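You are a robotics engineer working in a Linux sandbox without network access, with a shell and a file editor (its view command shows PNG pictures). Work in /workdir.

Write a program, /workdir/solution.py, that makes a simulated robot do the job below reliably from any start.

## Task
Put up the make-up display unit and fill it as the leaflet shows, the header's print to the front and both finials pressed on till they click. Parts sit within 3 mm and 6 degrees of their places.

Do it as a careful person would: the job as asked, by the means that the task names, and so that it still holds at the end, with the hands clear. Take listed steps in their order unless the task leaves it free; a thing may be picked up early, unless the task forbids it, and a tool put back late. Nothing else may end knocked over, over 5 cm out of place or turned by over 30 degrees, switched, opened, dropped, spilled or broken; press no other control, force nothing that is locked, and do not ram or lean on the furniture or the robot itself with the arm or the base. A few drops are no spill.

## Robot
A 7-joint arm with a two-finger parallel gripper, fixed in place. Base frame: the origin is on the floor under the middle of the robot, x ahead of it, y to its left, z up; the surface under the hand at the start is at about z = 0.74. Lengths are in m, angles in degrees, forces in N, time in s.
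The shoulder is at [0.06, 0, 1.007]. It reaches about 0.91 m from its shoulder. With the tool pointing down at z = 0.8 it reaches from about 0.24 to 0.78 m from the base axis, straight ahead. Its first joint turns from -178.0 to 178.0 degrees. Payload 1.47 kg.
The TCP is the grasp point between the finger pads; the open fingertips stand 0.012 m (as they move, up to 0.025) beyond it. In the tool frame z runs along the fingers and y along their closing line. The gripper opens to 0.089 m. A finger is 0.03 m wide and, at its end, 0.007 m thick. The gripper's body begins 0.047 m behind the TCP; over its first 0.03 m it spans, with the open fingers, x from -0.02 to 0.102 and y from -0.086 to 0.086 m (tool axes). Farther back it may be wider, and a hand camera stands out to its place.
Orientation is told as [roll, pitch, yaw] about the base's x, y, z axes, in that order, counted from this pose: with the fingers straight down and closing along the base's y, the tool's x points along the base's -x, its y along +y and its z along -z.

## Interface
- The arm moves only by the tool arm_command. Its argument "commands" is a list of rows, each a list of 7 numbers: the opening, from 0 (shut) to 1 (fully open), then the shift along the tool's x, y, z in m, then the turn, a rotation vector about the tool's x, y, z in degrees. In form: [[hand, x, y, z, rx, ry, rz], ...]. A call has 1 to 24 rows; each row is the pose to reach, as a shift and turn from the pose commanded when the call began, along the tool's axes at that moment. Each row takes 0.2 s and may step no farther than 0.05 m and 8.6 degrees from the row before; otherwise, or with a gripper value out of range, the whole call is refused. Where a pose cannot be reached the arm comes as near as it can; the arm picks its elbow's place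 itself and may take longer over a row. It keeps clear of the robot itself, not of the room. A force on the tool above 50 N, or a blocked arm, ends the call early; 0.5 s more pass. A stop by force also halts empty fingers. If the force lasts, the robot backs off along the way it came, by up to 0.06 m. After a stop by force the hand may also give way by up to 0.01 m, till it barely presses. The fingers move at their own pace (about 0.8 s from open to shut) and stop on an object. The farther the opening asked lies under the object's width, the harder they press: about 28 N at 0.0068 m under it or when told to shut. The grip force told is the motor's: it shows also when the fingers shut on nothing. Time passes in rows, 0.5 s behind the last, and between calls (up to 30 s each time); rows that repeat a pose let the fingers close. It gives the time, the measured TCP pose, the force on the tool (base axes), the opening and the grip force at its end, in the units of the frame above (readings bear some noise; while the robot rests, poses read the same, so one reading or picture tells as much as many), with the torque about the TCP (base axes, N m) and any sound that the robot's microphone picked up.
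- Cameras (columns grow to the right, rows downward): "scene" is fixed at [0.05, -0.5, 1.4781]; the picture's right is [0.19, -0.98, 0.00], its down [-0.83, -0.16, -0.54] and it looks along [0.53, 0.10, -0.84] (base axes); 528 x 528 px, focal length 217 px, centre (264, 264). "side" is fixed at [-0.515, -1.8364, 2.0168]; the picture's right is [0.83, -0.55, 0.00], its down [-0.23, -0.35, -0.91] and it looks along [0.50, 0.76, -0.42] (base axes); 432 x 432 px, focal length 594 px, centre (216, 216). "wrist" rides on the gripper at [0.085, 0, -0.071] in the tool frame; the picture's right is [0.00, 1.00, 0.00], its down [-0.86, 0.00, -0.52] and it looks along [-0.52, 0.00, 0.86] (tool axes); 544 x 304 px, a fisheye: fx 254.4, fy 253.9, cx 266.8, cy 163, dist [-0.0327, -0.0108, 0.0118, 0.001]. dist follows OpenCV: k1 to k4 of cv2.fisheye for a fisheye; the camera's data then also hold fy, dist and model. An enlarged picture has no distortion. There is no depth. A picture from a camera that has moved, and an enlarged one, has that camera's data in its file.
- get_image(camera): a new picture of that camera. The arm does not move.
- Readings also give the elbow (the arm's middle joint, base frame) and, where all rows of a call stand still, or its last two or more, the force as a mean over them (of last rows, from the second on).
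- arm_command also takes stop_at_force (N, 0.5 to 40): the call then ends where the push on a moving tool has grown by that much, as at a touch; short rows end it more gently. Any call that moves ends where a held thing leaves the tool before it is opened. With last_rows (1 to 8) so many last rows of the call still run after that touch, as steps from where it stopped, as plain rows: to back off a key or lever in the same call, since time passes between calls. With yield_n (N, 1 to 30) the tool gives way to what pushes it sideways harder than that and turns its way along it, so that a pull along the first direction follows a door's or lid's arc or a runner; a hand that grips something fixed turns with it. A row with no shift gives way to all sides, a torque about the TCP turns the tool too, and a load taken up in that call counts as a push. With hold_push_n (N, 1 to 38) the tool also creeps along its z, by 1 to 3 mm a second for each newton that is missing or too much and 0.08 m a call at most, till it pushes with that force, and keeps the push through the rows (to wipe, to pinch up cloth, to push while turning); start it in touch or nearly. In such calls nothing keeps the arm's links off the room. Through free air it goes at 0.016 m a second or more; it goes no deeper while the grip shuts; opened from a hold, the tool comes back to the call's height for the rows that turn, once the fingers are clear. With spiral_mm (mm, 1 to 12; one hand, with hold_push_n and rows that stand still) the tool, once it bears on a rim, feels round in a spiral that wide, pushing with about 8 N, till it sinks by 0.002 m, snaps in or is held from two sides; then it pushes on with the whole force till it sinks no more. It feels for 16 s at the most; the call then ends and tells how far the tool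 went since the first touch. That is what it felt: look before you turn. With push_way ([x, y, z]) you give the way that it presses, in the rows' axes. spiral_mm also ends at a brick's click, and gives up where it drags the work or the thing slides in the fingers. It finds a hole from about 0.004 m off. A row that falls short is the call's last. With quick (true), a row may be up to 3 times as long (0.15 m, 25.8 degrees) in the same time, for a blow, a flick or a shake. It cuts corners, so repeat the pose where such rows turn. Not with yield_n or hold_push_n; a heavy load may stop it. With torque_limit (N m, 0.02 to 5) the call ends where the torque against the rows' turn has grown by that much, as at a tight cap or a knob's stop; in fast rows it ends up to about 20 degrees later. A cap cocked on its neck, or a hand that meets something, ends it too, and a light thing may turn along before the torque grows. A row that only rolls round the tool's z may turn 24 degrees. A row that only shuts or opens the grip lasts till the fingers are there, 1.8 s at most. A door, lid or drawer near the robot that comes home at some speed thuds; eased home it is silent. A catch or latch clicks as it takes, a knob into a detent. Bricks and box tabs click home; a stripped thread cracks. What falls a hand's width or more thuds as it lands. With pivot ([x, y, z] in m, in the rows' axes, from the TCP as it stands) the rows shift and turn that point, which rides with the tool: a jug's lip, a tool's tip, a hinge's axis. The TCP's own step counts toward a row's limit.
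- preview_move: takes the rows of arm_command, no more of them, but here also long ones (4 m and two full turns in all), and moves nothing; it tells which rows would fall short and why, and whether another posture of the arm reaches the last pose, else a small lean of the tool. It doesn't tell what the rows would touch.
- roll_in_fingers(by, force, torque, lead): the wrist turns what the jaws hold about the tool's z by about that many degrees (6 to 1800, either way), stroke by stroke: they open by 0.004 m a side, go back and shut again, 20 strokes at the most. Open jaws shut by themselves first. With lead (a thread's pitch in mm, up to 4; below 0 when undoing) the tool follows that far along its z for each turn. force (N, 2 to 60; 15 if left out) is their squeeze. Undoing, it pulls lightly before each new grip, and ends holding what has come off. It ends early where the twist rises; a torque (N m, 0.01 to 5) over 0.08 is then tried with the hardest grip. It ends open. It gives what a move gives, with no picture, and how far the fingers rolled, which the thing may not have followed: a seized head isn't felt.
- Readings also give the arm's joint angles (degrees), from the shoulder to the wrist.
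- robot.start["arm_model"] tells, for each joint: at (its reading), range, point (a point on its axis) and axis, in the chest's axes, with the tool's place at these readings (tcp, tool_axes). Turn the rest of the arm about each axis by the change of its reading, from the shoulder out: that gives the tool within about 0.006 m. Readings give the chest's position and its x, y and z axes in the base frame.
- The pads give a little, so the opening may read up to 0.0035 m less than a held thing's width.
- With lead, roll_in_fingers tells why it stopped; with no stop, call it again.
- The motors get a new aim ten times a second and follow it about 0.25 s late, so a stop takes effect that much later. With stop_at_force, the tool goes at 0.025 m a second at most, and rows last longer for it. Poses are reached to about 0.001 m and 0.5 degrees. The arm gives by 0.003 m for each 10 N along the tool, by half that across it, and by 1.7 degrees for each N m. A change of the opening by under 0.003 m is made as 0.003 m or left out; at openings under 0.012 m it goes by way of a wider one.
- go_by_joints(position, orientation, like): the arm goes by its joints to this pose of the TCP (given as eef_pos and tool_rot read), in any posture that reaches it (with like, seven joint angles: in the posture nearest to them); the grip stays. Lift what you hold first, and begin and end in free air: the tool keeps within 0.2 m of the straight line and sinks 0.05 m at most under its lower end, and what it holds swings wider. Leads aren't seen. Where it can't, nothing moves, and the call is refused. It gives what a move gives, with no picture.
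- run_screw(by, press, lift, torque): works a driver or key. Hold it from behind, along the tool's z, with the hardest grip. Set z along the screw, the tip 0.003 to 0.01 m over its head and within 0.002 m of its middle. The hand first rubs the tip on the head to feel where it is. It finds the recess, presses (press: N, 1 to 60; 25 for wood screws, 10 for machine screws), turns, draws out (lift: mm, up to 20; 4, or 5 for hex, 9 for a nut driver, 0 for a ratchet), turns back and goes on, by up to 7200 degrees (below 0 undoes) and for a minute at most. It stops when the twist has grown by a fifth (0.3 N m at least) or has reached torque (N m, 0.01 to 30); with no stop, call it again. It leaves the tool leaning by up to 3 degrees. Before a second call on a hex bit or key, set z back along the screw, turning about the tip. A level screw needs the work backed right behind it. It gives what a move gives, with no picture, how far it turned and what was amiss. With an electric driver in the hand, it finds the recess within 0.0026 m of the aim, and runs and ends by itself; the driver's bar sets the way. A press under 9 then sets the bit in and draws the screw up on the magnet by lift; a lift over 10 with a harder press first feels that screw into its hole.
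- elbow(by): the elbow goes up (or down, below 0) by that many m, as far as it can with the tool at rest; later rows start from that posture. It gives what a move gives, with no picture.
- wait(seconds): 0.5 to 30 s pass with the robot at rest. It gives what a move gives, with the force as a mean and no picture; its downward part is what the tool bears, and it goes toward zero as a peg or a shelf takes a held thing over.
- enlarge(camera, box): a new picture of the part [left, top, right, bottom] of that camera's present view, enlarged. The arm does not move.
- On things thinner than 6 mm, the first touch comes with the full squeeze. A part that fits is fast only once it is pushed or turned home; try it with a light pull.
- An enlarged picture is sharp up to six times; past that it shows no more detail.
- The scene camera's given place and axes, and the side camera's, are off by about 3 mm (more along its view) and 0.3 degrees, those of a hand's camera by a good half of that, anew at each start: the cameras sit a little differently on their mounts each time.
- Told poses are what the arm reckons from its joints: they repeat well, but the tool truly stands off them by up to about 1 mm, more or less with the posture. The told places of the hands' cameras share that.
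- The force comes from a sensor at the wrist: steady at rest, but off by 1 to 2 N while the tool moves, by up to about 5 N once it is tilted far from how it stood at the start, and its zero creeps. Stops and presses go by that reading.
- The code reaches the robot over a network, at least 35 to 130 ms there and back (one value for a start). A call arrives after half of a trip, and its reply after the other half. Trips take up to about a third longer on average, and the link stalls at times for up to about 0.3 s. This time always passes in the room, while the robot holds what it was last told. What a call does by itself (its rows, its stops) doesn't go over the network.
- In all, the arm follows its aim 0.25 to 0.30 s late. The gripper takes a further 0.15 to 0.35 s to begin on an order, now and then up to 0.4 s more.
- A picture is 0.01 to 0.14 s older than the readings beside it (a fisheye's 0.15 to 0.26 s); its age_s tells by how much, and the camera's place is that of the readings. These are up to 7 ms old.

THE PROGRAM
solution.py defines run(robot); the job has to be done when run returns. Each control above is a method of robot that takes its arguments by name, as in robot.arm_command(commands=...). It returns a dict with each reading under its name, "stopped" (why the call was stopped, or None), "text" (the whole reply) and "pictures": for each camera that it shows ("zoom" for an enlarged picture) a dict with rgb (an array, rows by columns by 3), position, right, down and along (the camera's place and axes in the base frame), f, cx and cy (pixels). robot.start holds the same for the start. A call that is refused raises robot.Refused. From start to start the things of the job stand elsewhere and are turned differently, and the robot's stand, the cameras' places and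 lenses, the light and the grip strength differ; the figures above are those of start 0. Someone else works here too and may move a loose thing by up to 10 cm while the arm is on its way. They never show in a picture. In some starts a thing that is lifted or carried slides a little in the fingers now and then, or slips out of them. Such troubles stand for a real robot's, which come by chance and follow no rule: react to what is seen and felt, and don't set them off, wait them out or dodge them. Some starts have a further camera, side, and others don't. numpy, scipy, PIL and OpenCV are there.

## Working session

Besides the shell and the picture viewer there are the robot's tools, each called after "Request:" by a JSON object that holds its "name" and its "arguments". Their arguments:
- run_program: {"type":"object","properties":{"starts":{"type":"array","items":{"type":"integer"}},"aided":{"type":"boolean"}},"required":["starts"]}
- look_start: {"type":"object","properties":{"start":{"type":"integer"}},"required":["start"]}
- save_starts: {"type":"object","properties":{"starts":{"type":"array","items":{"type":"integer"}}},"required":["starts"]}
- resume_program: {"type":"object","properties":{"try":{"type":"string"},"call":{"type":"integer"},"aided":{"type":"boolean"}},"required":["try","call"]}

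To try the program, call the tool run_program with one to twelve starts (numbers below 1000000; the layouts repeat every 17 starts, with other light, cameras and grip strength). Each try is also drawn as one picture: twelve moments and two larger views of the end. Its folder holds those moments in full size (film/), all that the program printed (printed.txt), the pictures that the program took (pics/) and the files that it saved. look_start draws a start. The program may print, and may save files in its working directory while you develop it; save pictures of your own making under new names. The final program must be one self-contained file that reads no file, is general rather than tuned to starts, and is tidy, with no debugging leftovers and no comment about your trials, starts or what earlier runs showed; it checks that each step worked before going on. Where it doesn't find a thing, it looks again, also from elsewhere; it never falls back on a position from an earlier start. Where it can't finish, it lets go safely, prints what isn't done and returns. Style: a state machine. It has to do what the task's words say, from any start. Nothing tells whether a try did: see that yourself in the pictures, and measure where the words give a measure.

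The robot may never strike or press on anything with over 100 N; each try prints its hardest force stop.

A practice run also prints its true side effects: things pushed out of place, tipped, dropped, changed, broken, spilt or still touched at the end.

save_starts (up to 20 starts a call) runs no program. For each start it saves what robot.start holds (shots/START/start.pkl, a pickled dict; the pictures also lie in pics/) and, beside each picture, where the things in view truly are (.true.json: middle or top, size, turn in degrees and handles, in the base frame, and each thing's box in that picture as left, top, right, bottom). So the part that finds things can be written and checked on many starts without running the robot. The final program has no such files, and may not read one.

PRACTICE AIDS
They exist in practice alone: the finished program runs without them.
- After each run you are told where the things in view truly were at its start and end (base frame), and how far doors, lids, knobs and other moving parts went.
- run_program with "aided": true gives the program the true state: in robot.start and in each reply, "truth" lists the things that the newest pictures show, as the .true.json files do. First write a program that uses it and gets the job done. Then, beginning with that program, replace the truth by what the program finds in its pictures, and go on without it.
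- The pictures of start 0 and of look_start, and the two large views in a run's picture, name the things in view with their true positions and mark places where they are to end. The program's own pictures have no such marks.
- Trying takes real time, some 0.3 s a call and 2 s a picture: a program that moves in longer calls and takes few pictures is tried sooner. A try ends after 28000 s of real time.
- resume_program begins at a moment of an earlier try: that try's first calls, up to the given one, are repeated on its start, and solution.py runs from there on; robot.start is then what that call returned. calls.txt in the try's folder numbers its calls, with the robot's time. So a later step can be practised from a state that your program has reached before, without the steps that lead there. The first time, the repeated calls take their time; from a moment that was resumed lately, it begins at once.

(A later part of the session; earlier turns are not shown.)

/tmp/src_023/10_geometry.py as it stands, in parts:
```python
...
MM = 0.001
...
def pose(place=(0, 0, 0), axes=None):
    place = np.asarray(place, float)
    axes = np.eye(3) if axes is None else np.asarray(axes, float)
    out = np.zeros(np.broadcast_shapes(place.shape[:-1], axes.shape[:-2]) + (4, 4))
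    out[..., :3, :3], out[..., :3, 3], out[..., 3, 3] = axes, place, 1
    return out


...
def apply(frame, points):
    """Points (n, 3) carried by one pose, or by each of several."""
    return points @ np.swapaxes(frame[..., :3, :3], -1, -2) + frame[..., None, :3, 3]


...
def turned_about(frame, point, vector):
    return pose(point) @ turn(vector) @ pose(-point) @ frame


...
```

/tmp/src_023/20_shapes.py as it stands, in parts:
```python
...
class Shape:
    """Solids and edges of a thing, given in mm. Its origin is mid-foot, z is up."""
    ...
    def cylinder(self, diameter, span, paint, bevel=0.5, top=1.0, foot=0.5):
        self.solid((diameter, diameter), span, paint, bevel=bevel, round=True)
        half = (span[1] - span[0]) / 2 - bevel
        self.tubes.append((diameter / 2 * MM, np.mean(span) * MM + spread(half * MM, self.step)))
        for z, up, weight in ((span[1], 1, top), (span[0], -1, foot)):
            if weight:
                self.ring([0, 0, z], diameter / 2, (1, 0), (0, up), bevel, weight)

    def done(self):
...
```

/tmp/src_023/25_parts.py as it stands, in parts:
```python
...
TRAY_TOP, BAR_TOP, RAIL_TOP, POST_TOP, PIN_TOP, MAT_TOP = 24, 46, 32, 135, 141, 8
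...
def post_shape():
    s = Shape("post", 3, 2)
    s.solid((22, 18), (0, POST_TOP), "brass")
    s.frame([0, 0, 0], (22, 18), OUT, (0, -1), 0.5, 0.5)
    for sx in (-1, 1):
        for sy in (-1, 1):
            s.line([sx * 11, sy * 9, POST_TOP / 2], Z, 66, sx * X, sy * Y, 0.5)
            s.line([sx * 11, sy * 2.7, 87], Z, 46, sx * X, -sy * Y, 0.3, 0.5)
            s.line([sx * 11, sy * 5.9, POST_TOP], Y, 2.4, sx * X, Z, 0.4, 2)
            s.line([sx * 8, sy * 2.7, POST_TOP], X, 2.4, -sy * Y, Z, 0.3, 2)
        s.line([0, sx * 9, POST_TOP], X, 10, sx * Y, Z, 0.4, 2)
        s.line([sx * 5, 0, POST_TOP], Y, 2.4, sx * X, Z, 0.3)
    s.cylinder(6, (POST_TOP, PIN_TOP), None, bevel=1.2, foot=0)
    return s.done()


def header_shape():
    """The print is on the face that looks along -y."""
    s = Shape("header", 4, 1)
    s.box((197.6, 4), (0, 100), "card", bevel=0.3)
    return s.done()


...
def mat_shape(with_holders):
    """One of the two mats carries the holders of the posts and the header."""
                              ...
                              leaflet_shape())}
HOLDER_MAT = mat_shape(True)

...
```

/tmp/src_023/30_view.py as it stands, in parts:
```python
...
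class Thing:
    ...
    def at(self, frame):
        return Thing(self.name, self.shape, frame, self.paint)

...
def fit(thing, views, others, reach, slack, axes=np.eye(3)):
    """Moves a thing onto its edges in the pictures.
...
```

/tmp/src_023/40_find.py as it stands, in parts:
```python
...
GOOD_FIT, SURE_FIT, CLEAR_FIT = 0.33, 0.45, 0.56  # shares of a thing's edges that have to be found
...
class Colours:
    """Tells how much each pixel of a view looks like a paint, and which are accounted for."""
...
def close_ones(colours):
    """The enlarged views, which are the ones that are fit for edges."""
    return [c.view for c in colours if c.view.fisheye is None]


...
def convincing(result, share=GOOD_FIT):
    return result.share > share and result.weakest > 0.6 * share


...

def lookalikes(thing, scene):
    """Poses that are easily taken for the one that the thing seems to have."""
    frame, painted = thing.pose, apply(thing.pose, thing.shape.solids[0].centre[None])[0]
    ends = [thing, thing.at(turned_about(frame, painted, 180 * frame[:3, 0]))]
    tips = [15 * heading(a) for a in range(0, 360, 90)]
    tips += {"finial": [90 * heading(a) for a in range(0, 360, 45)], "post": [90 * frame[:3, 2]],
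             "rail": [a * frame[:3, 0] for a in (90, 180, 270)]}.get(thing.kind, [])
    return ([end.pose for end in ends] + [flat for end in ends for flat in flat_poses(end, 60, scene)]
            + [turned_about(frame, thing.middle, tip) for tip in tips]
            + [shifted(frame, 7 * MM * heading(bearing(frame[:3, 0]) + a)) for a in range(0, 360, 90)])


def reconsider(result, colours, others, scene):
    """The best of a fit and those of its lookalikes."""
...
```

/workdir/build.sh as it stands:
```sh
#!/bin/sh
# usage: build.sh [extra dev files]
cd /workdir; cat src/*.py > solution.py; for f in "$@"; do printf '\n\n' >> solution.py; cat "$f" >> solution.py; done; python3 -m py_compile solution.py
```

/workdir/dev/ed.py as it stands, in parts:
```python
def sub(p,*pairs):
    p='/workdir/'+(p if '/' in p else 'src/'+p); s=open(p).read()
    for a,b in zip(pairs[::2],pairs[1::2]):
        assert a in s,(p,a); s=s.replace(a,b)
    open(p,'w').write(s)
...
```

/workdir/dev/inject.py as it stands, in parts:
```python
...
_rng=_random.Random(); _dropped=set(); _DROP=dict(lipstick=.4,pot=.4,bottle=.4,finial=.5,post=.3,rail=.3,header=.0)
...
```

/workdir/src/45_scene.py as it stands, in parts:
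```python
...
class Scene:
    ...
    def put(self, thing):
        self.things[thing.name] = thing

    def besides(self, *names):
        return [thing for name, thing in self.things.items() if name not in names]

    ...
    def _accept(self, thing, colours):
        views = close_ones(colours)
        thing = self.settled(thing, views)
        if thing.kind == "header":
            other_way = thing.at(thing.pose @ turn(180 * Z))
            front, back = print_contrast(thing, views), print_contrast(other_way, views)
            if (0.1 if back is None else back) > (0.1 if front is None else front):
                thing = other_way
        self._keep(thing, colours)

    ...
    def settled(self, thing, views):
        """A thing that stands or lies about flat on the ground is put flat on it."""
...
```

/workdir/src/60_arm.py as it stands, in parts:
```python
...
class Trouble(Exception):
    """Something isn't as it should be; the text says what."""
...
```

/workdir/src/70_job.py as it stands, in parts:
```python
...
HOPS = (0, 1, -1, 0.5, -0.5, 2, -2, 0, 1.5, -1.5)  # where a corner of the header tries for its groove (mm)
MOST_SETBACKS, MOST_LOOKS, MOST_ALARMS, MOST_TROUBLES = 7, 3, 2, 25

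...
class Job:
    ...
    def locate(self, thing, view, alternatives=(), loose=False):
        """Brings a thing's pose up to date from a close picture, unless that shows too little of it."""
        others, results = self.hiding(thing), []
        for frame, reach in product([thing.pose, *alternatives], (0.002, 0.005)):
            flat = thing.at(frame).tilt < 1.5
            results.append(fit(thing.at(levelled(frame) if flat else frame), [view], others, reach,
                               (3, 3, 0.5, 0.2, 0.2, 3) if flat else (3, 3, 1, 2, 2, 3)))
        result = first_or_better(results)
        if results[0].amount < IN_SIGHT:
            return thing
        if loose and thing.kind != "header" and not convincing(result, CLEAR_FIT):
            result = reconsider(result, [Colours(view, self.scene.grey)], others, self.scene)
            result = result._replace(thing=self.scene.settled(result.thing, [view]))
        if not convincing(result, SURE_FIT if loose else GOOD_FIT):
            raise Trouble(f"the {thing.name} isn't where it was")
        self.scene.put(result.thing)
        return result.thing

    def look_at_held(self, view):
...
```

```bash
cd /workdir && cat dev/ed.py && cat > /tmp/e1.py <<'EOF'
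exec(open('/workdir/dev/ed.py').read())
sub('25_parts.py','''    s.cylinder(6, (POST_TOP, PIN_TOP), None, bevel=1.2, foot=0)
    return s.done()
''','''    s.cylinder(6, (POST_TOP, PIN_TOP), None, bevel=1.2, foot=0)
    return s.done()


def pin_shape():
    """The pin on a post's top, in the post's axes."""
    s = Shape("pin", 1.5, 0)
    s.cylinder(6, (POST_TOP, PIN_TOP), "brass", bevel=1.2, foot=0)
    return s.done()
''','HOLDER_MAT = mat_shape(True)','HOLDER_MAT, PIN = mat_shape(True), pin_shape()')
sub('40_find.py','''def lookalikes(thing, scene):
    """Poses that are easily taken for the one that the thing seems to have."""
    frame, painted = thing.pose, apply(thing.pose, thing.shape.solids[0].centre[None])[0]
    ends = [thing, thing.at(turned_about(frame, painted, 180 * frame[:3, 0]))]
''','''def end_for_end(thing):
    """The thing turned over, with its first solid in the same place."""
    centre = apply(thing.pose, thing.shape.solids[0].centre[None])[0]
    return thing.at(turned_about(thing.pose, centre, 180 * thing.pose[:3, 0]))


def by_its_pin(post, views, others):
    """The ends of a fallen post look much alike; this puts its top where the pin is seen."""
    ends = [fit(end, views, others, 0.002, (2,) * 6).thing for end in (post, end_for_end(post))]
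    pins = [fit(Thing("pin", PIN, end.pose), views, others + [end], MM, (0.3,) * 6) for end in ends]
    as_it_is, turned = ((pin.share - 0.2) * pin.amount for pin in pins)
    return ends[1] if turned > as_it_is + 1 else post


def lookalikes(thing, scene):
    """Poses that are easily taken for the one that the thing seems to have."""
    frame, ends = thing.pose, [thing, end_for_end(thing)]
''')
sub('45_scene.py','''        views = close_ones(colours)
        thing = self.settled(thing, views)
        if thing.kind == "header":''','''        views = close_ones(colours)
        if thing.kind == "post" and thing.tilt > 10:
            thing = by_its_pin(thing, views, self.besides(thing.name))
        thing = self.settled(thing, views)
        if thing.kind == "header":''')
sub('70_job.py','''        if loose and thing.kind != "header" and not convincing(result, CLEAR_FIT):
            result = reconsider(result, [Colours(view, self.scene.grey)], others, self.scene)
            result = result._replace(thing=self.scene.settled(result.thing, [view]))
        if not convincing(result, SURE_FIT if loose else GOOD_FIT):
            raise Trouble(f"the {thing.name} isn't where it was")
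        self.scene.put(result.thing)
        return result.thing
''','''        doubtful = not convincing(result, CLEAR_FIT) or thing.kind == "rail" and thing.tilt > 10
        if loose and doubtful and thing.kind != "header":
            result = reconsider(result, [Colours(view, self.scene.grey)], others, self.scene)
            result = result._replace(thing=self.scene.settled(result.thing, [view]))
        if not convincing(result, SURE_FIT if loose else GOOD_FIT):
            raise Trouble(f"the {thing.name} isn't where it was")
        thing = result.thing
        self.scene.put(by_its_pin(thing, [view], others) if thing.kind == "post" and thing.tilt > 10 else thing)
        return self.scene.things[thing.name]
''','MOST_SETBACKS, MOST_LOOKS, MOST_ALARMS, MOST_TROUBLES = 7, 3, 2, 25','MOST_SETBACKS, MOST_LOOKS, MOST_ALARMS, MOST_TROUBLES = 9, 3, 2, 25')
EOF
python3 /tmp/e1.py; cat dev/trace.py dev/inject.py dev/mkresume.py; cat dev/rec.py
```

```text
def sub(p,*pairs):
    p='/workdir/'+(p if '/' in p else 'src/'+p); s=open(p).read()
    for a,b in zip(pairs[::2],pairs[1::2]):
        assert a in s,(p,a); s=s.replace(a,b)
    open(p,'w').write(s)
def between(p,a,b,new):
    p='/workdir/'+(p if '/' in p else 'src/'+p); s=open(p).read(); i=s.index(a); j=s.index(b,i) if b else len(s)
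    open(p,'w').write(s[:i]+new+s[j:])
import os as _os
_os.makedirs('dbg',exist_ok=True)
def _desc(P): return f'{(place_of(P)*1000).round(1)} tilt {angle_between(P[:3,2],Z):.1f} yaw {bearing(P[:3,0]):.1f}'
def _overlay(view,things,others=()):
    im=view.rgb.copy()
    for t in things:
        idx=visible_outline(view,t,[o for o in list(things)+list(others) if o.name!=t.name])
        if not len(idx): continue
        m=match_edges(view,t,idx,0.001)
        for p,s,o,px in zip(view.project(m.points),m.strength,m.offsets,m.pixel):
            cv2.circle(im,tuple(int(round(x*16)) for x in p),16,(0,255,0) if s>0.3 and abs(o)<max(0.0005,px) else (255,0,0),-1,cv2.LINE_AA,4)
    return im
def _save(job,tag,im): cv2.imwrite(f'dbg/{job.arm.robot.n:04d}_{tag.replace(" ","_")}.jpg',im[...,::-1],[cv2.IMWRITE_JPEG_QUALITY,88])
def _pack(sc): return ({n:(t.kind,t.pose,t.paint,t.shape is HOLDER_MAT) for n,t in sc.things.items()},sc.table,sc.heap)
def _snap(job):
    m=job.move
    return dict(scene=_pack(job.scene),grey=job.scene.grey,mount=job.arm.mount,grip=job.arm.grip,opening=job.arm.opening,tool=job.arm.tool,width=job.arm.width,
        move=m and dict(thing=(m.thing.name,m.thing.kind,m.thing.pose,m.thing.paint),hold=tuple(m.hold),pick=m.pick,place=m.place,seat=m.seat and m.seat.name))
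def _wrap_state(name):
    f=getattr(Job,name)
    def g(self):
        note(f'== {name} after #{self.arm.robot.n} '+(self.move.thing.name if self.move else ''))
        _pickle.dump(_snap(self),open(f'dbg/{self.arm.robot.n:04d}_{name}.pkl','wb')); t0=_time.process_time()
        try: r=f(self)
        except Trouble as e: note('!! TROUBLE',e); raise
        if name=='choose' and self.move:
            m=self.move; note(f'   plan {m.thing.name} -> {m.seat and m.seat.name} mark {m.mark:.1f} lean {m.hold.lean} w {m.hold.width} grip {(place_of(m.hold.grip)*1000).round(0)} q7 {posture(m.pick).angles[6]:.0f}/{posture(m.place).angles[6]:.0f} cpu {_time.process_time()-t0:.1f}')
        if name=='survey':
            d=inverse(CAMERA_MOUNT)@self.arm.mount; note('   mount',(place_of(d)*1000).round(2),turn_of(d).round(2),'cpu %.0f'%(_time.process_time()-t0),'missing',[t.name for t in self.scene.missing()])
            for t in self.scene.besides(): note('    ',t.name,_desc(t.pose))
        return r
    setattr(Job,name,g)
for _s in State:
    if _s is not State.DONE: _wrap_state(_s.name.lower())
_locate=Job.locate
def locate(self,thing,view,*a,**k):
    held=[] if self.arm.grip is None else [self.held]; new=thing
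    try: new=_locate(self,thing,view,*a,**k); return new
    finally:
        o=self.scene.besides(thing.name)+held; r=fit(new,[view],o,0.001,(.01,)*6)
        note(f'   locate {thing.name} {_desc(new.pose)} moved {((new.middle-thing.middle)*1000).round(1)} share {r.share:.2f}/{r.weakest:.2f}/{r.amount:.0f}')
        _save(self,thing.name,_overlay(view,[new]+held,o))
Job.locate=locate
_lah=Job.look_at_held
def look_at_held(self,view):
    g=self.arm.grip; ok=_lah(self,view); t=self.move.thing.at(view.tool@inverse(self.arm.grip)); r=fit(t,[view],[],0.001,(.01,)*6)
    d=inverse(self.arm.grip)@g; note(f'   held foot shift {((place_of(inverse(self.arm.grip))-place_of(inverse(g)))*1000).round(2)} turn {turn_of(d).round(2)} share {r.share:.2f}/{r.weakest:.2f}/{r.amount:.0f} ok={ok}')
    if not self.move.seat or not ok: _save(self,'held',_overlay(view,[t]))
    return ok
Job.look_at_held=look_at_held
_vinit=View.__init__
def _vi(self,picture,opening,mount): _vinit(self,picture,opening,mount); self.picture=picture
View.__init__=_vi
_recog=Scene.recognise; _nrec=[0]
def recognise(self,views):
    _nrec[0]+=1; _pickle.dump(dict(pics=[v.picture for v in views],mount=inverse(views[0].tool)@views[0].told,scene=_pack(self)),open(f'dbg/survey{_nrec[0]}.pk','wb')); _recog(self,views)
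Scene.recognise=recognise
_ps=paint_seen
_watch=Job.watch
def watch(self,radius):
    global paint_seen
    out=[]
    def ps(t,c,o):
        r=_ps(t,c,o)
        if r[1]>0.15 and r[0]<0.3:
            f=fit(t,[c[0].view],o,0.002,(1,)*6); out.append(f'{t.name} {r[0]:.2f}/{r[1]:.2f} e{f.share:.2f}/{f.amount:.0f}')
        return r
    paint_seen=ps
    try: _watch(self,radius)
    finally:
        paint_seen=_ps
        if out: note('   watch low:','; '.join(out))
Job.watch=watch
# practice only: lets go of some things on the way
import random as _random
_rng=_random.Random(); _dropped=set(); _DROP=dict(lipstick=.4,pot=.4,bottle=.4,finial=.5,post=.3,rail=.3,header=.0)
_travel=Job.travel
def travel(self,goal,opening=None):
    arm=self.arm
    if arm.grip is None or self.move.thing.name in _dropped: return _travel(self,goal,opening)
    _dropped.add(self.move.thing.name)
    if _rng.random()>_DROP[self.move.thing.kind]: return _travel(self,goal,opening)
    go=arm.go
    def dropgo(*stops,rest=0,step=ROW_STEP):
        if not rest: return go(*stops,rest=rest,step=step)
        f=_rng.random(); k=max(1,int(f*len(stops))); go(*stops[:k]); arm.opening=min(arm.width+0.012,0.088)
        note(f'@@ DROP {self.move.thing.name} at {f:.2f} {_desc(self.held.pose)}'); arm.rows([arm.tool]*3); arm.open_to(0); raise Trouble('(practice drop) '+self.move.thing.name)
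    arm.go=dropgo
    try: _travel(self,goal,opening)
    finally: del arm.go
Job.travel=travel
MOST_TROUBLES=40
import sys,base64,glob
run,n=sys.argv[1],int(sys.argv[2]); f=sorted(glob.glob(f'/workdir/runs/{run}/dbg/{n:04d}_{sys.argv[3]}.pkl'))[0]
open('/workdir/dev/_resume.py','w').write(f"""import base64 as _b64
_S=_pickle.loads(_b64.b64decode({base64.b64encode(open(f,'rb').read())!r}))
_init=Job.__init__
def _ji(self,robot):
    _init(self,robot); sc=self.scene; th,sc.table,sc.heap=_S['scene']; sc.grey=_S['grey']; robot.n={n}
    for n,(k,P,paint,h) in th.items(): sc.put(Thing(n,HOLDER_MAT if h else SHAPES[k],P,paint))
    self.arm.mount,self.arm.grip,self.arm.opening=_S['mount'],_S['grip'],_S['opening']; m=_S['move']
    if 'eef_pos' not in robot.start: self.arm.reply=robot.wait(seconds=0.5)
    if m: self.move=Move(Thing(m['thing'][0],SHAPES[m['thing'][1]],*m['thing'][2:]),Hold(*m['hold']),m['pick'],m['place'],next((s for s in SEATS if s.name==m['seat']),None),0)
    self.arm.wide_view()
Job.__init__=_ji
Job.start=lambda self: State.{sys.argv[3].upper()}
""")
import time as _time, pickle as _pickle, traceback as _tb
_log=open('log.txt','w')
def note(*a): print(*a,file=_log,flush=True)
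np.set_printoptions(precision=4,suppress=True,linewidth=220)
class _Rec:
    def __init__(s,r): s._r=r; s.start=r.start; s.Refused=r.Refused; s.n=0; s.truth={}
    def __getattr__(s,name):
        def call(**kw):
            s.n+=1
            try: r=getattr(s._r,name)(**kw)
            except s.Refused as e: note(f'#{s.n} {name} REFUSED {e}'); raise
            if name in('get_image','enlarge'): note(f'#{s.n} {name} {kw.get("box","")}')
            else:
                o={k:v for k,v in kw.items() if k not in('commands','like')}
                if 'commands' in kw: o['n']=len(kw['commands']); o['last']=np.round(kw['commands'][-1],4).tolist()
                extra=[l for l in r['text'].split('\n') if not l.startswith(('t:','eef_pos','tool_rot','wrist_force','moment','gripper_','joint angles','elbow','chest'))]
                if 'heard' in r['text']: note('   SOUND',[l for l in r['text'].split('\n') if 'heard' in l])
                note(f'#{s.n} {name} {o} -> t{r["t"]} p{r["eef_pos"]} r{r["tool_rot"]} F{r["wrist_force"]} w{r["gripper_width"]} q{[round(x) for x in r["joint angles"]]} stop={r["stopped"]} | {" ".join(extra)}')
            return r
        return call
_run=run
def run(robot):
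    try: _run(_Rec(robot))
    except Exception: note(_tb.format_exc()); print('EXC',_tb.format_exc()[-300:])
```

```bash
cd /workdir && ls runs/023_start40/dbg/076* runs/023_start17/dbg/008* runs/023_start27/dbg/008*; python3 dev/mkresume.py 023_start40 768 choose && ./build.sh dev/rec.py dev/trace.py dev/_resume.py && echo built
```

```text
runs/023_start17/dbg/0084_approach.pkl
runs/023_start17/dbg/0084_choose.pkl
runs/023_start17/dbg/0087_grasp.pkl
runs/023_start17/dbg/0087_orange_lipstick.jpg
runs/023_start27/dbg/0085_approach.pkl
runs/023_start27/dbg/0085_choose.pkl
runs/023_start27/dbg/0088_right_finial.jpg
runs/023_start40/dbg/0768_choose.pkl
runs/023_start40/dbg/0768_finish.pkl
built
```

Request:
{"name": "resume_program", "arguments": {"try": "023_start40", "call": 768, "aided": true}}

```text
start 40: the program ran to its end; ended at 1238 s after 194 calls; force stops 0; side effects: none; picture: runs/025_start40/film.png
truly, at the start (base frame, m): tester unit base middle [0.602, -0.102, 0.763], turned -2.0 degrees; lipstick rail middle [0.492, 0.154, 0.764], turned -8.0 degrees; beige tester lipstick middle [0.57, 0.313, 0.785], turned 162.0 degrees; pink tester lipstick middle [0.693, 0.13, 0.785], turned -121.0 degrees; orange tester lipstick middle [0.71, 0.248, 0.777], turned 149.0 degrees; red tester lipstick middle [0.61, 0.276, 0.785], turned 90.0 degrees; purple tester lipstick middle [0.705, 0.035, 0.749], turned 97.0 degrees; brown tester lipstick middle [0.562, 0.262, 0.785], turned 54.0 degrees; pink shadow pot middle [0.533, -0.457, 0.76], turned -84.0 degrees; gold shadow pot middle [0.5, -0.306, 0.76], turned 95.0 degrees; teal shadow pot middle [0.478, -0.503, 0.758], turned -176.0 degrees; purple shadow pot middle [0.47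, -0.436, 0.758], turned 88.0 degrees; light foundation bottle middle [0.64, -0.377, 0.792], turned -117.0 degrees; dark foundation bottle middle [0.574, -0.515, 0.792], turned 77.0 degrees; grooved post middle [0.608, -0.314, 0.818], turned -84.0 degrees; grooved post middle [0.629, -0.513, 0.818], turned -84.0 degrees
truly, at the end (base frame, m): tester unit base middle [0.602, -0.102, 0.763], turned -2.0 degrees; lipstick rail middle [0.602, -0.106, 0.769], turned -1.0 degrees; beige tester lipstick middle [0.533, -0.104, 0.798], turned 89.0 degrees; pink tester lipstick middle [0.561, -0.105, 0.798], turned -1.0 degrees; orange tester lipstick middle [0.589, -0.105, 0.798], turned 88.0 degrees; red tester lipstick middle [0.617, -0.106, 0.798], turned 88.0 degrees; purple tester lipstick middle [0.644, -0.107, 0.798], turned 88.0 degrees; brown tester lipstick middle [0.672, -0.108, 0.798], turned -1.0 degrees; pink shadow pot middle [0.509, -0.163, 0.766], turned 110.0 degrees; gold shadow pot middle [0.571, -0.165, 0.766], turned 85.0 degrees; teal shadow pot middle [0.63, -0.166, 0.766], turned 144.0 degrees; purple shadow pot middle [0.69, -0.168, 0.766], turned 20.0 degrees; light foundation bottle middle [0.492, -0.102, 0.797], turned 56.0 degrees; dark foundation bottle middle [0.712, -0.109, 0.797], turned 30.0 degrees; grooved post middle [0.499, -0.031, 0.823], turned -2.0 degrees; grooved post middle [0.709, -0.037, 0.823], turned 178.0 degrees
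The display unit is up and filled.
```

View /workdir/runs/025_start40/film.png

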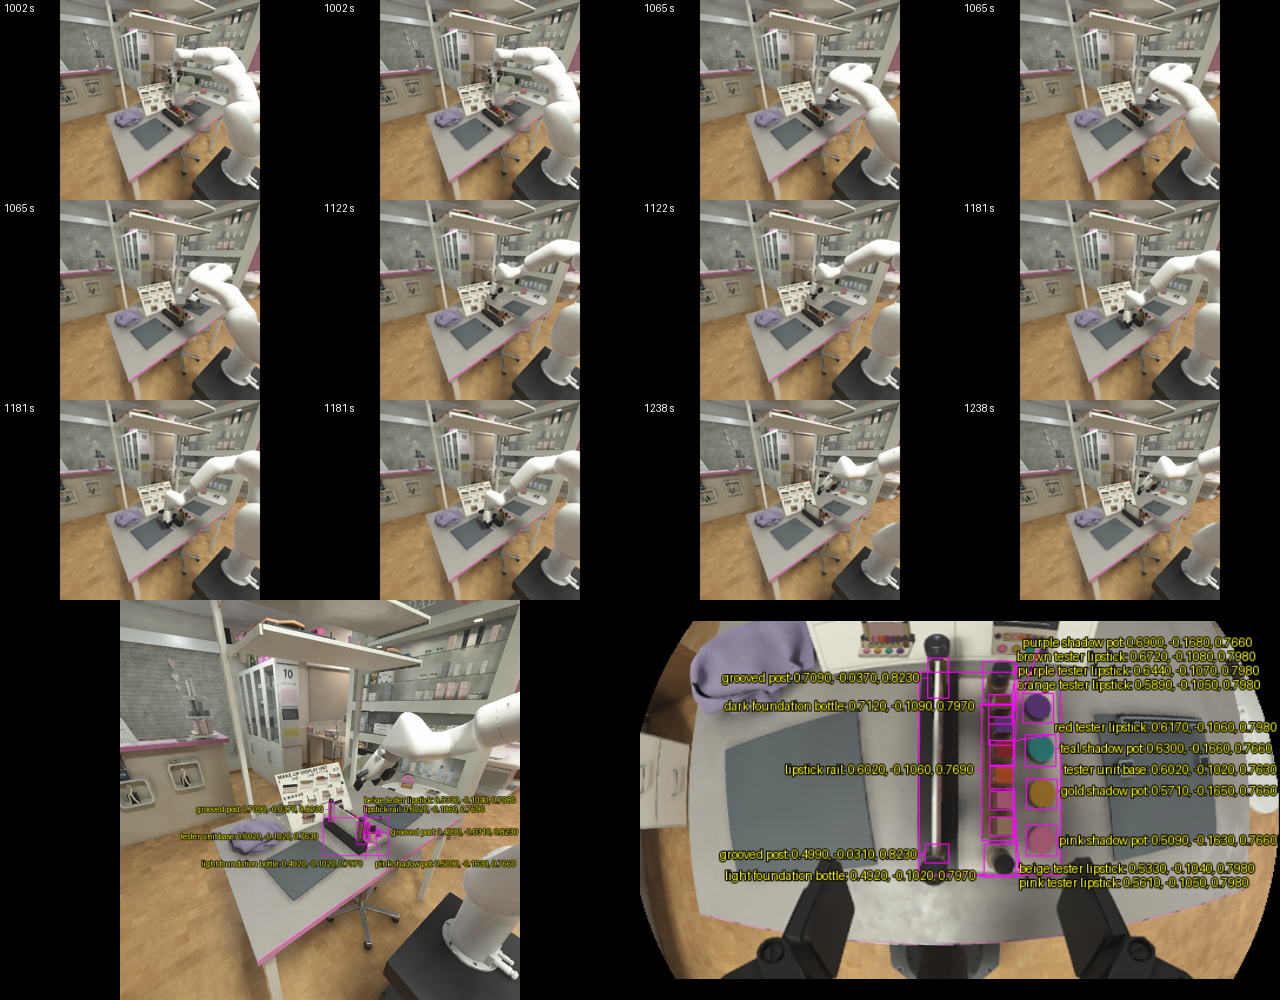

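```bash
cd /workdir && grep -E '^(==|!!|   plan|   locate)' runs/025_start40/log.txt | cut -c1-150 | head -70; python3 dev/mkresume.py 023_start17 84 choose && ./build.sh dev/rec.py dev/trace.py dev/_resume.py && echo built
```

```text
== choose after #769 
   plan right post -> None mark -0.7 lean 0 w 0.0 grip [-15.  30.  74.] q7 -126/-139 cpu 5.5
== approach after #769 right post
   locate right post [ 672.  -474.3  757.3] tilt 90.6 yaw 2.8 moved [ 0.4  6.4 -0.5] share 0.77/0.76/34
== choose after #772 right post
   plan right post -> None mark -0.7 lean 0 w 0.0 grip [-15. -31.  67.] q7 -127/-138 cpu 4.3
== approach after #772 right post
   locate right post [ 671.7 -474.2  757.7] tilt 91.0 yaw 2.6 moved [-0.1  0.1 -0. ] share 0.76/0.75/24
   locate right post [ 671.6 -474.3  757.5] tilt 90.5 yaw 2.5 moved [ 0.  -0.1  0.3] share 0.90/0.91/66
== drag after #778 right post
== survey after #783 right post
== choose after #814 right post
   plan right post -> right post mark 1.4 lean 30 w 0.022 grip [ -0.  19. 115.] q7 137/-68 cpu 0.2
== approach after #814 right post
   locate right post [ 544.3 -463.9  756. ] tilt 89.4 yaw -12.3 moved [ 0.3 -0.6 -0.3] share 0.91/0.92/96
   locate right post [ 544.7 -463.2  757. ] tilt 90.0 yaw -12.3 moved [0.3 0.7 0.2] share 0.87/0.83/118
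== grasp after #819 right post
== carry after #822 right post
== align after #827 right post
   locate base [ 601.8 -102.7  739.7] tilt 0.1 yaw -1.9 moved [ 0.5 -0.3 -0.4] share 0.78/0.73/106
   locate base [ 601.9 -102.9  739.6] tilt 0.1 yaw -2.0 moved [ 0.1 -0.2 -0. ] share 0.76/0.70/102
== insert after #831 right post
== release after #832 right post
   locate right post [709.2 -38.3 752.8] tilt 0.1 yaw -2.4 moved [-0.  -0.3 -0.5] share 0.80/0.76/122
== choose after #835 right post
   plan header -> header mark 8.6 lean 15 w 0.004 grip [-6.  0. 96.] q7 60/-2 cpu 0.4
== approach after #835 header
   locate header [ 690.2 -406.3  748.1] tilt 0.0 yaw -84.2 moved [0.6 0.2 0. ] share 0.90/0.90/100
== grasp after #841 header
== carry after #844 header
== align after #848 header
== thread after #852 header
== insert after #856 header
== release after #859 header
   locate header [603.9 -34.1 786.1] tilt 0.0 yaw -2.1 moved [-0.2  0.7 -0.4] share 0.88/0.88/98
== choose after #862 header
   plan left finial -> left finial mark 11.9 lean 0 w 0.0247 grip [ 0.  0. 28.] q7 -7/-2 cpu 0.7
== approach after #862 left finial
   locate left finial [558.8  94.4 747.9] tilt 0.0 yaw 123.1 moved [ 0.2  0.3 -0. ] share 0.81/0.79/50
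   locate left finial [558.6  94.3 748. ] tilt 0.0 yaw 123.1 moved [-0.2 -0.1  0.1] share 0.78/0.76/50
== grasp after #868 left finial
== carry after #871 left finial
== align after #874 left finial
   locate left post [499.  -30.8 752.8] tilt 0.0 yaw 178.2 moved [-0.1 -0.1  0.3] share 0.88/0.88/44
   locate left post [498.4 -30.9 753. ] tilt 0.0 yaw 178.2 moved [-0.7 -0.1  0.2] share 0.86/0.87/25
== insert after #878 left finial
== release after #879 left finial
   locate left finial [498.7 -30.8 888.5] tilt 0.0 yaw -92.3 moved [-0.5  0.1 -0.8] share 0.87/0.86/46
== choose after #882 left finial
   plan left finial -> left finial mark 6.8 lean 0 w 0.0 grip [ 0.  0. 45.] q7 -2/-2 cpu 0.1
== press after #882 left finial
   locate left post [497.4 -30.9 752.8] tilt 0.1 yaw 178.2 moved [-0.9 -0.  -0.2] share 0.84/0.83/71
== choose after #894 left finial
   plan right finial -> right finial mark 11.9 lean 0 w 0.0247 grip [ 0.  0. 28.] q7 -1/-1 cpu 0.6
== approach after #894 right finial
   locate right finial [504.2  87.4 748. ] tilt 0.0 yaw 12.3 moved [0.1 0.3 0. ] share 0.79/0.76/51
   locate right finial [504.2  87.7 747.9] tilt 0.0 yaw 12.3 moved [ 0.   0.3 -0.1] share 0.72/0.65/50
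== grasp after #899 right finial
== carry after #902 right finial
== align after #905 right finial
   locate right post [708.4 -37.2 753.1] tilt 0.0 yaw -1.8 moved [-0.7  1.1  0.3] share 0.90/0.90/48
   locate right post [707.6 -37.5 753. ] tilt 0.0 yaw -1.5 moved [-0.8 -0.3 -0.1] share 0.87/0.87/25
   locate right post [707.6 -37.6 753.1] tilt 0.0 yaw -1.6 moved [ 0.1 -0.   0.1] share 0.87/0.87/26
== insert after #912 right finial
== release after #913 right finial
   locate right finial [708.1 -37.6 888.5] tilt 0.0 yaw -92.6 moved [-0.3 -0.2 -0.4] share 0.84/0.84/45
== choose after #916 right finial
   plan right finial -> right finial mark 6.8 lean 0 w 0.0 grip [ 0.  0. 45.] q7 -2/-2 cpu 0.1
== press after #916 right finial
   locate right post [708.5 -37.8 753.1] tilt 0.1 yaw -1.3 moved [ 0.9 -0.2 -0. ] share 0.87/0.87/75
built
```

Request:
{"name": "resume_program", "arguments": {"try": "023_start17", "call": 84, "aided": true}}

```text
start 17: the program ran to its end; ended at 790 s after 486 calls; force stops 0; side effects: none; picture: runs/026_start17/film.png
truly, at the start (base frame, m): tester unit base middle [0.548, -0.119, 0.763], turned -90.0 degrees; lipstick rail middle [0.617, 0.318, 0.764], turned 66.0 degrees; beige tester lipstick middle [0.444, 0.26, 0.785], turned 124.0 degrees; pink tester lipstick middle [0.585, 0.185, 0.785], turned 177.0 degrees; orange tester lipstick middle [0.518, 0.307, 0.785], turned -139.0 degrees; red tester lipstick middle [0.539, 0.21, 0.785], turned -128.0 degrees; purple tester lipstick middle [0.462, 0.144, 0.785], turned 50.0 degrees; brown tester lipstick middle [0.592, 0.112, 0.785], turned 152.0 degrees; pink shadow pot middle [0.425, -0.375, 0.757], turned 96.0 degrees; gold shadow pot middle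 [0.483, -0.292, 0.76], turned 172.0 degrees; teal shadow pot middle [0.396, -0.493, 0.752], turned -161.0 degrees; purple shadow pot middle [0.487, -0.38, 0.76], turned -89.0 degrees; light foundation bottle middle [0.613, -0.452, 0.792], turned 150.0 degrees; dark foundation bottle middle [0.54, -0.398, 0.792], turned 50.0 degrees; grooved post middle [0.576, -0.313, 0.818], turned -89.0 degrees; grooved post middle [0.579, -0.513, 0.818], turned -89.0 degrees
truly, at the end (base frame, m): tester unit base middle [0.548, -0.119, 0.763], turned -90.0 degrees; lipstick rail middle [0.544, -0.12, 0.769], turned 90.0 degrees; beige tester lipstick middle [0.545, -0.05, 0.798], turned 89.0 degrees; pink tester lipstick middle [0.545, -0.078, 0.798], turned -91.0 degrees; orange tester lipstick middle [0.544, -0.106, 0.798], turned 180.0 degrees; red tester lipstick middle [0.544, -0.134, 0.798], turned 90.0 degrees; purple tester lipstick middle [0.543, -0.162, 0.798], turned 0.0 degrees; brown tester lipstick middle [0.543, -0.189, 0.798], turned 90.0 degrees; pink shadow pot middle [0.485, -0.029, 0.766], turned 97.0 degrees; gold shadow pot middle [0.484, -0.089, 0.766], turned -131.0 degrees; teal shadow pot middle [0.484, -0.149, 0.766], turned -115.0 degrees; purple shadow pot middle [0.483, -0.209, 0.766], turned -44.0 degrees; light foundation bottle middle [0.545, -0.008, 0.797], turned 145.0 degrees; dark foundation bottle middle [0.543, -0.23, 0.797], turned 7.0 degrees; grooved post middle [0.617, -0.015, 0.823], turned -91.0 degrees; grooved post middle [0.615, -0.225, 0.823], turned -90.0 degrees
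The display unit is up and filled.
```

```bash
cd /workdir && grep -E '^(!!|   plan)' runs/026_start17/log.txt | cut -c1-150 | head -12; python3 dev/mkresume.py 023_start27 85 choose && ./build.sh dev/rec.py dev/trace.py dev/_resume.py && echo built
```

```text
   plan rail -> None mark -2.8 lean 90 w 0.032 grip [  6. -27.  16.] q7 27/139 cpu 7.9
   plan rail -> None mark 4.5 lean 90 w 0.035 grip [-84.   0.  30.] q7 -3/91 cpu 5.0
   plan rail -> None mark -2.8 lean 75 w 0.035 grip [87.  0. 40.] q7 -2/134 cpu 2.3
   plan rail -> rail mark 11.8 lean 0 w 0.035 grip [ 0.  0. 38.] q7 81/77 cpu 0.3
   plan beige lipstick -> beige lipstick mark 13.1 lean 0 w 0.019 grip [ 0.  0. 67.] q7 -0/-5 cpu 0.8
   plan orange lipstick -> orange lipstick mark 13.1 lean 0 w 0.019 grip [ 0.  0. 67.] q7 -8/-12 cpu 0.7
   plan purple lipstick -> purple lipstick mark 13.0 lean 0 w 0.019 grip [ 0.  0. 67.] q7 -31/-18 cpu 0.8
   plan brown lipstick -> brown lipstick mark 8.9 lean 15 w 0.019 grip [-0. 10. 62.] q7 30/53 cpu 1.0
   plan pink lipstick -> None mark 5.7 lean 60 w 0.019 grip [-0. 22. 68.] q7 -119/29 cpu 3.4
   plan pink lipstick -> pink lipstick mark 7.1 lean 0 w 0.019 grip [ 0.  0. 67.] q7 -41/81 cpu 0.7
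   plan red lipstick -> None mark 5.3 lean 75 w 0.019 grip [  0. -21.  55.] q7 -96/-144 cpu 1.8
   plan red lipstick -> red lipstick mark 7.3 lean 0 w 0.019 grip [ 0.  0. 67.] q7 -19/75 cpu 0.5
built
```

Request:
{"name": "resume_program", "arguments": {"try": "023_start27", "call": 85, "aided": true}}

```text
start 27: the program ran to its end; ended at 599 s after 341 calls; force stops 0; side effects: none; picture: runs/027_start27/film.png
truly, at the start (base frame, m): tester unit base middle [0.578, -0.018, 0.763], turned -91.0 degrees; lipstick rail middle [0.476, 0.39, 0.764], turned 70.0 degrees; beige tester lipstick middle [0.477, 0.198, 0.785], turned -158.0 degrees; pink tester lipstick middle [0.647, 0.226, 0.785], turned 10.0 degrees; orange tester lipstick middle [0.562, 0.302, 0.785], turned 144.0 degrees; red tester lipstick middle [0.616, 0.368, 0.785], turned 119.0 degrees; purple tester lipstick middle [0.637, 0.161, 0.785], turned 51.0 degrees; brown tester lipstick middle [0.578, 0.443, 0.777], turned 115.0 degrees; pink shadow pot middle [0.571, -0.371, 0.76], turned 87.0 degrees; gold shadow pot middle [0.533, -0.198, 0.76], turned -12.0 degrees; teal shadow pot middle [0.5, -0.405, 0.76], turned -113.0 degrees; purple shadow pot middle [0.442, -0.329, 0.752], turned 106.0 degrees; light foundation bottle middle [0.664, -0.342, 0.792], turned 60.0 degrees; dark foundation bottle middle [0.607, -0.285, 0.792], turned -12.0 degrees; grooved post middle [0.636, -0.218, 0.818], turned -94.0 degrees; grooved post middle [0.624, -0.418, 0.818], turned -94.0 degrees
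truly, at the end (base frame, m): tester unit base middle [0.578, -0.018, 0.763], turned -91.0 degrees; lipstick rail middle [0.563, 0.216, 0.835], turned 93.0 degrees; beige tester lipstick middle [0.397, 0.162, 0.749], turned 79.0 degrees; pink tester lipstick middle [0.647, 0.226, 0.785], turned 10.0 degrees; orange tester lipstick middle [0.562, 0.302, 0.785], turned 144.0 degrees; red tester lipstick middle [0.616, 0.368, 0.785], turned 119.0 degrees; purple tester lipstick middle [0.644, 0.159, 0.785], turned 60.0 degrees; brown tester lipstick middle [0.578, 0.443, 0.777], turned 115.0 degrees; pink shadow pot middle [0.516, 0.073, 0.766], turned 94.0 degrees; gold shadow pot middle [0.515, 0.013, 0.766], turned 89.0 degrees; teal shadow pot middle [0.514, -0.046, 0.766], turned -34.0 degrees; purple shadow pot middle [0.513, -0.107, 0.766], turned 96.0 degrees; light foundation bottle middle [0.577, 0.092, 0.797], turned 127.0 degrees; dark foundation bottle middle [0.573, -0.128, 0.797], turned 44.0 degrees; grooved post middle [0.648, 0.085, 0.823], turned -91.0 degrees; grooved post middle [0.644, -0.125, 0.823], turned -91.0 degrees
Not in place: rail, beige lipstick, pink lipstick, orange lipstick, red lipstick, purple lipstick, brown lipstick
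```

```bash
cd /workdir && grep -E '^(==|!!|   plan|   locate|   held|     rail|     beige)' runs/027_start27/log.txt | cut -c1-150 | head -60; ls runs/027_start27/dbg | head -50
```

```text
== choose after #86 
   plan rail -> None mark -1.7 lean 90 w 0.032 grip [-65. -28.  16.] q7 109/46 cpu 8.4
== approach after #86 rail
   locate rail [553.2 191.5 763.4] tilt 85.8 yaw 164.0 moved [ 1.5  0.7 -0.9] share 0.91/0.79/125
== choose after #89 rail
   plan rail -> None mark 3.7 lean 90 w 0.032 grip [-30. -24.  16.] q7 35/26 cpu 7.9
== approach after #89 rail
   locate rail [560.  221.9 765.5] tilt 90.0 yaw 164.1 moved [-2.1 -0.3  1. ] share 0.73/0.73/89
== choose after #93 rail
   plan rail -> None mark -1.7 lean 90 w 0.032 grip [ 65. -28.  16.] q7 109/-46 cpu 7.9
== approach after #93 rail
   locate rail [553.4 191.7 763.1] tilt 85.9 yaw 164.0 moved [ 2.2  0.5 -1.3] share 0.92/0.82/125
== choose after #97 rail
   plan rail -> None mark 3.7 lean 90 w 0.032 grip [-30. -24.  16.] q7 35/26 cpu 8.0
== approach after #97 rail
   locate rail [559.6 222.1 765.5] tilt 90.0 yaw 164.1 moved [-2.6 -0.4  1.3] share 0.66/0.44/89
== choose after #101 rail
   plan rail -> None mark -1.7 lean 90 w 0.032 grip [ 65. -28.  16.] q7 110/-46 cpu 8.0
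== approach after #101 rail
   locate rail [552.9 191.7 763.1] tilt 85.8 yaw 163.9 moved [ 2.1  0.3 -1.2] share 0.93/0.76/125
== choose after #105 rail
   plan rail -> None mark 3.7 lean 90 w 0.032 grip [-30. -24.  16.] q7 35/26 cpu 8.0
== approach after #105 rail
   locate rail [560.  222.2 765.5] tilt 90.0 yaw 163.9 moved [-1.8 -0.3  1.2] share 0.83/0.83/95
== choose after #108 rail
   plan rail -> None mark -1.6 lean 90 w 0.032 grip [ 65. -28.  16.] q7 110/-46 cpu 8.0
== approach after #108 rail
   locate rail [553.  191.9 763.2] tilt 85.9 yaw 163.9 moved [ 1.8  0.4 -1.2] share 0.91/0.78/125
== choose after #111 rail
   plan rail -> None mark 3.7 lean 90 w 0.032 grip [-30. -24.  16.] q7 35/26 cpu 8.0
== approach after #111 rail
   locate rail [559.4 222.2 765.5] tilt 90.0 yaw 164.1 moved [-2.4 -0.4  1.1] share 0.72/0.72/89
== choose after #114 rail
   plan rail -> None mark -1.7 lean 90 w 0.032 grip [ 65. -28.  16.] q7 110/-46 cpu 7.9
== approach after #114 rail
   locate rail [560.7 221.3 765.5] tilt 90.0 yaw 164.0 moved [ 1.2 -0.8  0. ] share 0.92/0.95/77
== grasp after #117 rail
== carry after #120 rail
== set_down after #125 rail
   held foot shift [-0.05 -0.17  0.39] turn [ 0.09 -0.02 -0.23] share 0.85/0.85/50 ok=True
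== release after #129 rail
   locate rail [558.5 200.6 835.4] tilt 90.0 yaw -117.3 moved [-0.8 -0.1 -0.7] share 0.88/0.88/33
== choose after #132 rail
   plan light bottle -> light bottle mark 12.0 lean 0 w 0.022600000000000002 grip [ 0.  0. 88.] q7 24/-4 cpu 1.0
== approach after #132 light bottle
   locate light bottle [ 663.6 -342.3  748. ] tilt 0.0 yaw 156.7 moved [ 0.6  0.4 -0. ] share 0.90/0.90/84
== grasp after #137 light bottle
== carry after #140 light bottle
== align after #145 light bottle
   held foot shift [ 0.02 -0.01  0.27] turn [-0.02  0.06 -0.  ] share 0.82/0.82/46 ok=True
   locate base [577.8 -18.4 740.2] tilt 0.1 yaw -91.4 moved [-0.1  0.8  0.2] share 0.90/0.92/57
   held foot shift [ 0.01 -0.    0.07] turn [ 0.    0.05 -0.  ] share 0.78/0.78/47 ok=True
   locate base [579.1 -18.7 739.9] tilt 0.0 yaw -91.3 moved [ 1.2 -0.3 -0.3] share 0.87/0.89/38
== insert after #149 light bottle
== release after #150 light bottle
   locate light bottle [577.6  92.  753.1] tilt 0.1 yaw -76.4 moved [ 0.3 -0.1  0.1] share 0.85/0.84/76
== choose after #153 light bottle
   plan dark bottle -> dark bottle mark 12.9 lean 0 w 0.022600000000000002 grip [ 0.  0. 88.] q7 45/2 cpu 0.9
== approach after #153 dark bottle
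   locate dark bottle [ 607.2 -285.7  748. ] tilt 0.0 yaw -87.1 moved [ 0.6  0.2 -0. ] share 0.83/0.80/84
0086_approach.pkl
0086_choose.pkl
0089_approach.pkl
0089_choose.pkl
0089_rail.jpg
0093_approach.pkl
0093_choose.pkl
0093_rail.jpg
0097_approach.pkl
0097_choose.pkl
0097_rail.jpg
0101_approach.pkl
0101_choose.pkl
0101_rail.jpg
0105_approach.pkl
0105_choose.pkl
0105_rail.jpg
0108_approach.pkl
0108_choose.pkl
0108_rail.jpg
0111_approach.pkl
0111_choose.pkl
0111_rail.jpg
0114_approach.pkl
0114_choose.pkl
0114_rail.jpg
0117_grasp.pkl
0117_rail.jpg
0120_carry.pkl
0125_set_down.pkl
0126_held.jpg
0129_release.pkl
0132_approach.pkl
0132_choose.pkl
0132_rail.jpg
0137_grasp.pkl
0137_light_bottle.jpg
0140_carry.pkl
0145_align.pkl
0146_base.jpg
0149_base.jpg
0149_insert.pkl
0150_release.pkl
0153_approach.pkl
0153_choose.pkl
0153_light_bottle.jpg
0157_dark_bottle.jpg
0157_grasp.pkl
0160_carry.pkl
0164_align.pkl
```

```bash
cd /workdir && python3 dev/pics.py 420 027_start27:0089_rail 027_start27:0093_rail 027_start27:0108_rail 027_start27:0117_rail 027_start27:0126_held 027_start27:0132_rail; cat dev/pics.py
```

```text
import sys,glob,cv2,numpy as np
ims=[]
S=int(sys.argv[1])
for a in sys.argv[2:]:
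    run,pat=a.split(':'); 
    for f in sorted(glob.glob(f'/workdir/runs/{run}/dbg/{pat}*.jpg'))[:1]:
        im=cv2.resize(cv2.imread(f),(S,S),interpolation=cv2.INTER_AREA); cv2.putText(im,f.split('/')[-3][4:]+' '+f.split('/')[-1][:-4],(3,12),0,0.45,(0,255,255)); ims.append(im)
c=min(len(ims),max(1,1250//S)); ims+=[0*ims[0]]*(-len(ims)%c)
cv2.imwrite('/workdir/v/a.png',np.vstack([np.hstack(ims[i:i+c]) for i in range(0,len(ims),c)]))
```

View /workdir/v/a.png

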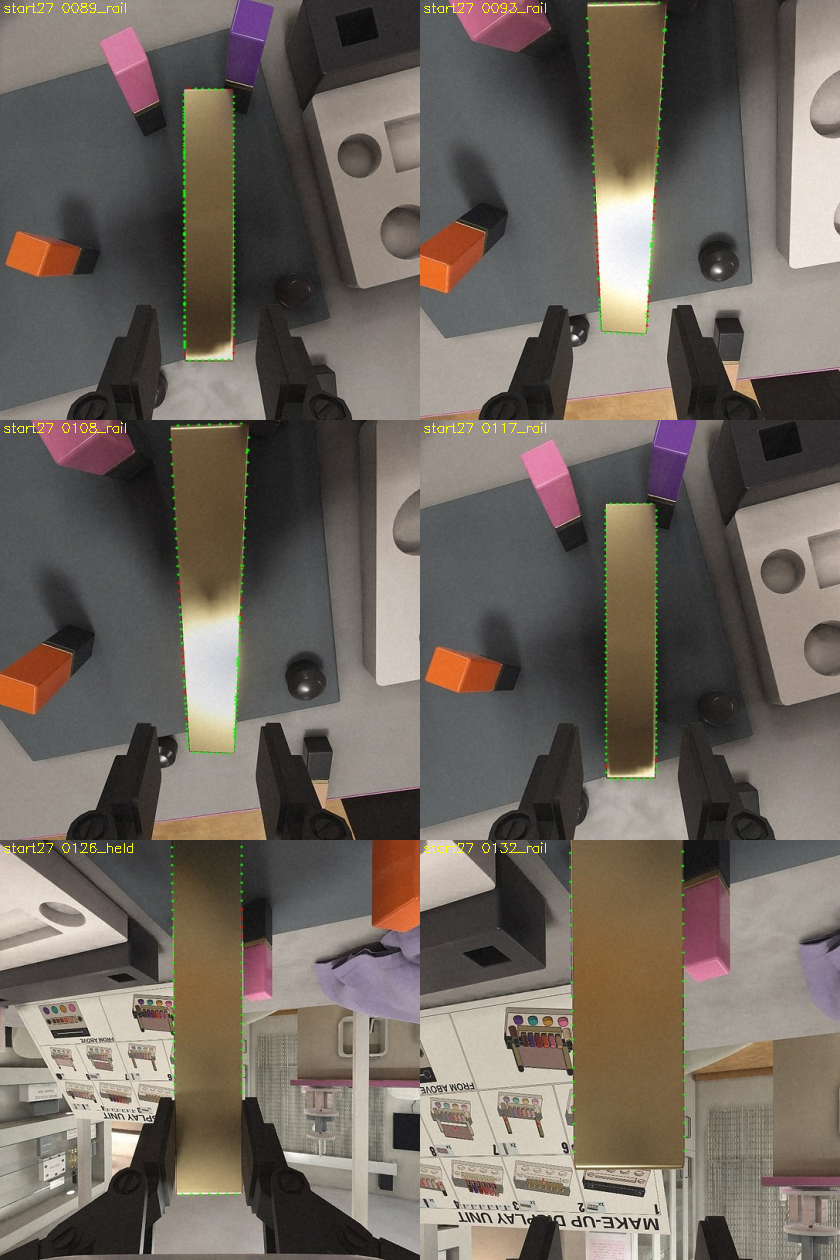

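```bash
cd /workdir && cat > /tmp/e1.py <<'EOF'
exec(open('/workdir/dev/ed.py').read())
sub('70_job.py','''        doubtful = not convincing(result, CLEAR_FIT) or thing.kind == "rail" and thing.tilt > 10
        if loose and doubtful and thing.kind != "header":
''','''        if loose and thing.kind != "header" and not convincing(result, CLEAR_FIT):
''')
sub('dev/inject.py','finial=.5','finial=.0','f=_rng.random();','f=_rng.random()*0.75;','dict(lipstick=.4,pot=.4,bottle=.4','dict(lipstick=.2,pot=.2,bottle=.25','post=.3,rail=.3','post=.25,rail=.3')
EOF
python3 /tmp/e1.py; ./build.sh dev/rec.py dev/trace.py dev/_resume.py && echo built
```

```text
built
```

Request:
{"name": "resume_program", "arguments": {"try": "023_start27", "call": 85, "aided": true}}

```text
start 27: the program ran to its end; ended at 1011 s after 583 calls; force stops 0; side effects: none; picture: runs/028_start27/film.png
truly, at the start (base frame, m): tester unit base middle [0.578, -0.018, 0.763], turned -91.0 degrees; lipstick rail middle [0.476, 0.39, 0.764], turned 70.0 degrees; beige tester lipstick middle [0.477, 0.198, 0.785], turned -158.0 degrees; pink tester lipstick middle [0.647, 0.226, 0.785], turned 10.0 degrees; orange tester lipstick middle [0.562, 0.302, 0.785], turned 144.0 degrees; red tester lipstick middle [0.616, 0.368, 0.785], turned 119.0 degrees; purple tester lipstick middle [0.637, 0.161, 0.785], turned 51.0 degrees; brown tester lipstick middle [0.578, 0.443, 0.777], turned 115.0 degrees; pink shadow pot middle [0.571, -0.371, 0.76], turned 87.0 degrees; gold shadow pot middle [0.533, -0.198, 0.76], turned -12.0 degrees; teal shadow pot middle [0.5, -0.405, 0.76], turned -113.0 degrees; purple shadow pot middle [0.442, -0.329, 0.752], turned 106.0 degrees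; light foundation bottle middle [0.664, -0.342, 0.792], turned 60.0 degrees; dark foundation bottle middle [0.607, -0.285, 0.792], turned -12.0 degrees; grooved post middle [0.636, -0.218, 0.818], turned -94.0 degrees; grooved post middle [0.624, -0.418, 0.818], turned -94.0 degrees
truly, at the end (base frame, m): tester unit base middle [0.578, -0.018, 0.763], turned -91.0 degrees; lipstick rail middle [0.573, -0.017, 0.769], turned -91.0 degrees; beige tester lipstick middle [0.575, 0.053, 0.798], turned -91.0 degrees; pink tester lipstick middle [0.574, 0.024, 0.798], turned -1.0 degrees; orange tester lipstick middle [0.574, -0.003, 0.798], turned -1.0 degrees; red tester lipstick middle [0.573, -0.032, 0.798], turned -93.0 degrees; purple tester lipstick middle [0.573, -0.059, 0.798], turned -1.0 degrees; brown tester lipstick middle [0.573, -0.088, 0.798], turned 89.0 degrees; pink shadow pot middle [0.516, 0.072, 0.766], turned 134.0 degrees; gold shadow pot middle [0.515, 0.013, 0.766], turned 44.0 degrees; teal shadow pot middle [0.514, -0.047, 0.766], turned -79.0 degrees; purple shadow pot middle [0.513, -0.107, 0.766], turned 141.0 degrees; light foundation bottle middle [0.577, 0.092, 0.797], turned -173.0 degrees; dark foundation bottle middle [0.572, -0.128, 0.797], turned -16.0 degrees; grooved post middle [0.648, 0.085, 0.823], turned -91.0 degrees; grooved post middle [0.62, -0.419, 0.768], turned -92.0 degrees
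carry: the arm didn't get where it should (stopped in row 6: the held thing left the tool; the commanded pose is now the measured one)
insert: the right post doesn't go into its seat
approach: the right post isn't where it was
approach: the right post isn't where it was
Not in place: right post, header, left finial, right finial
```

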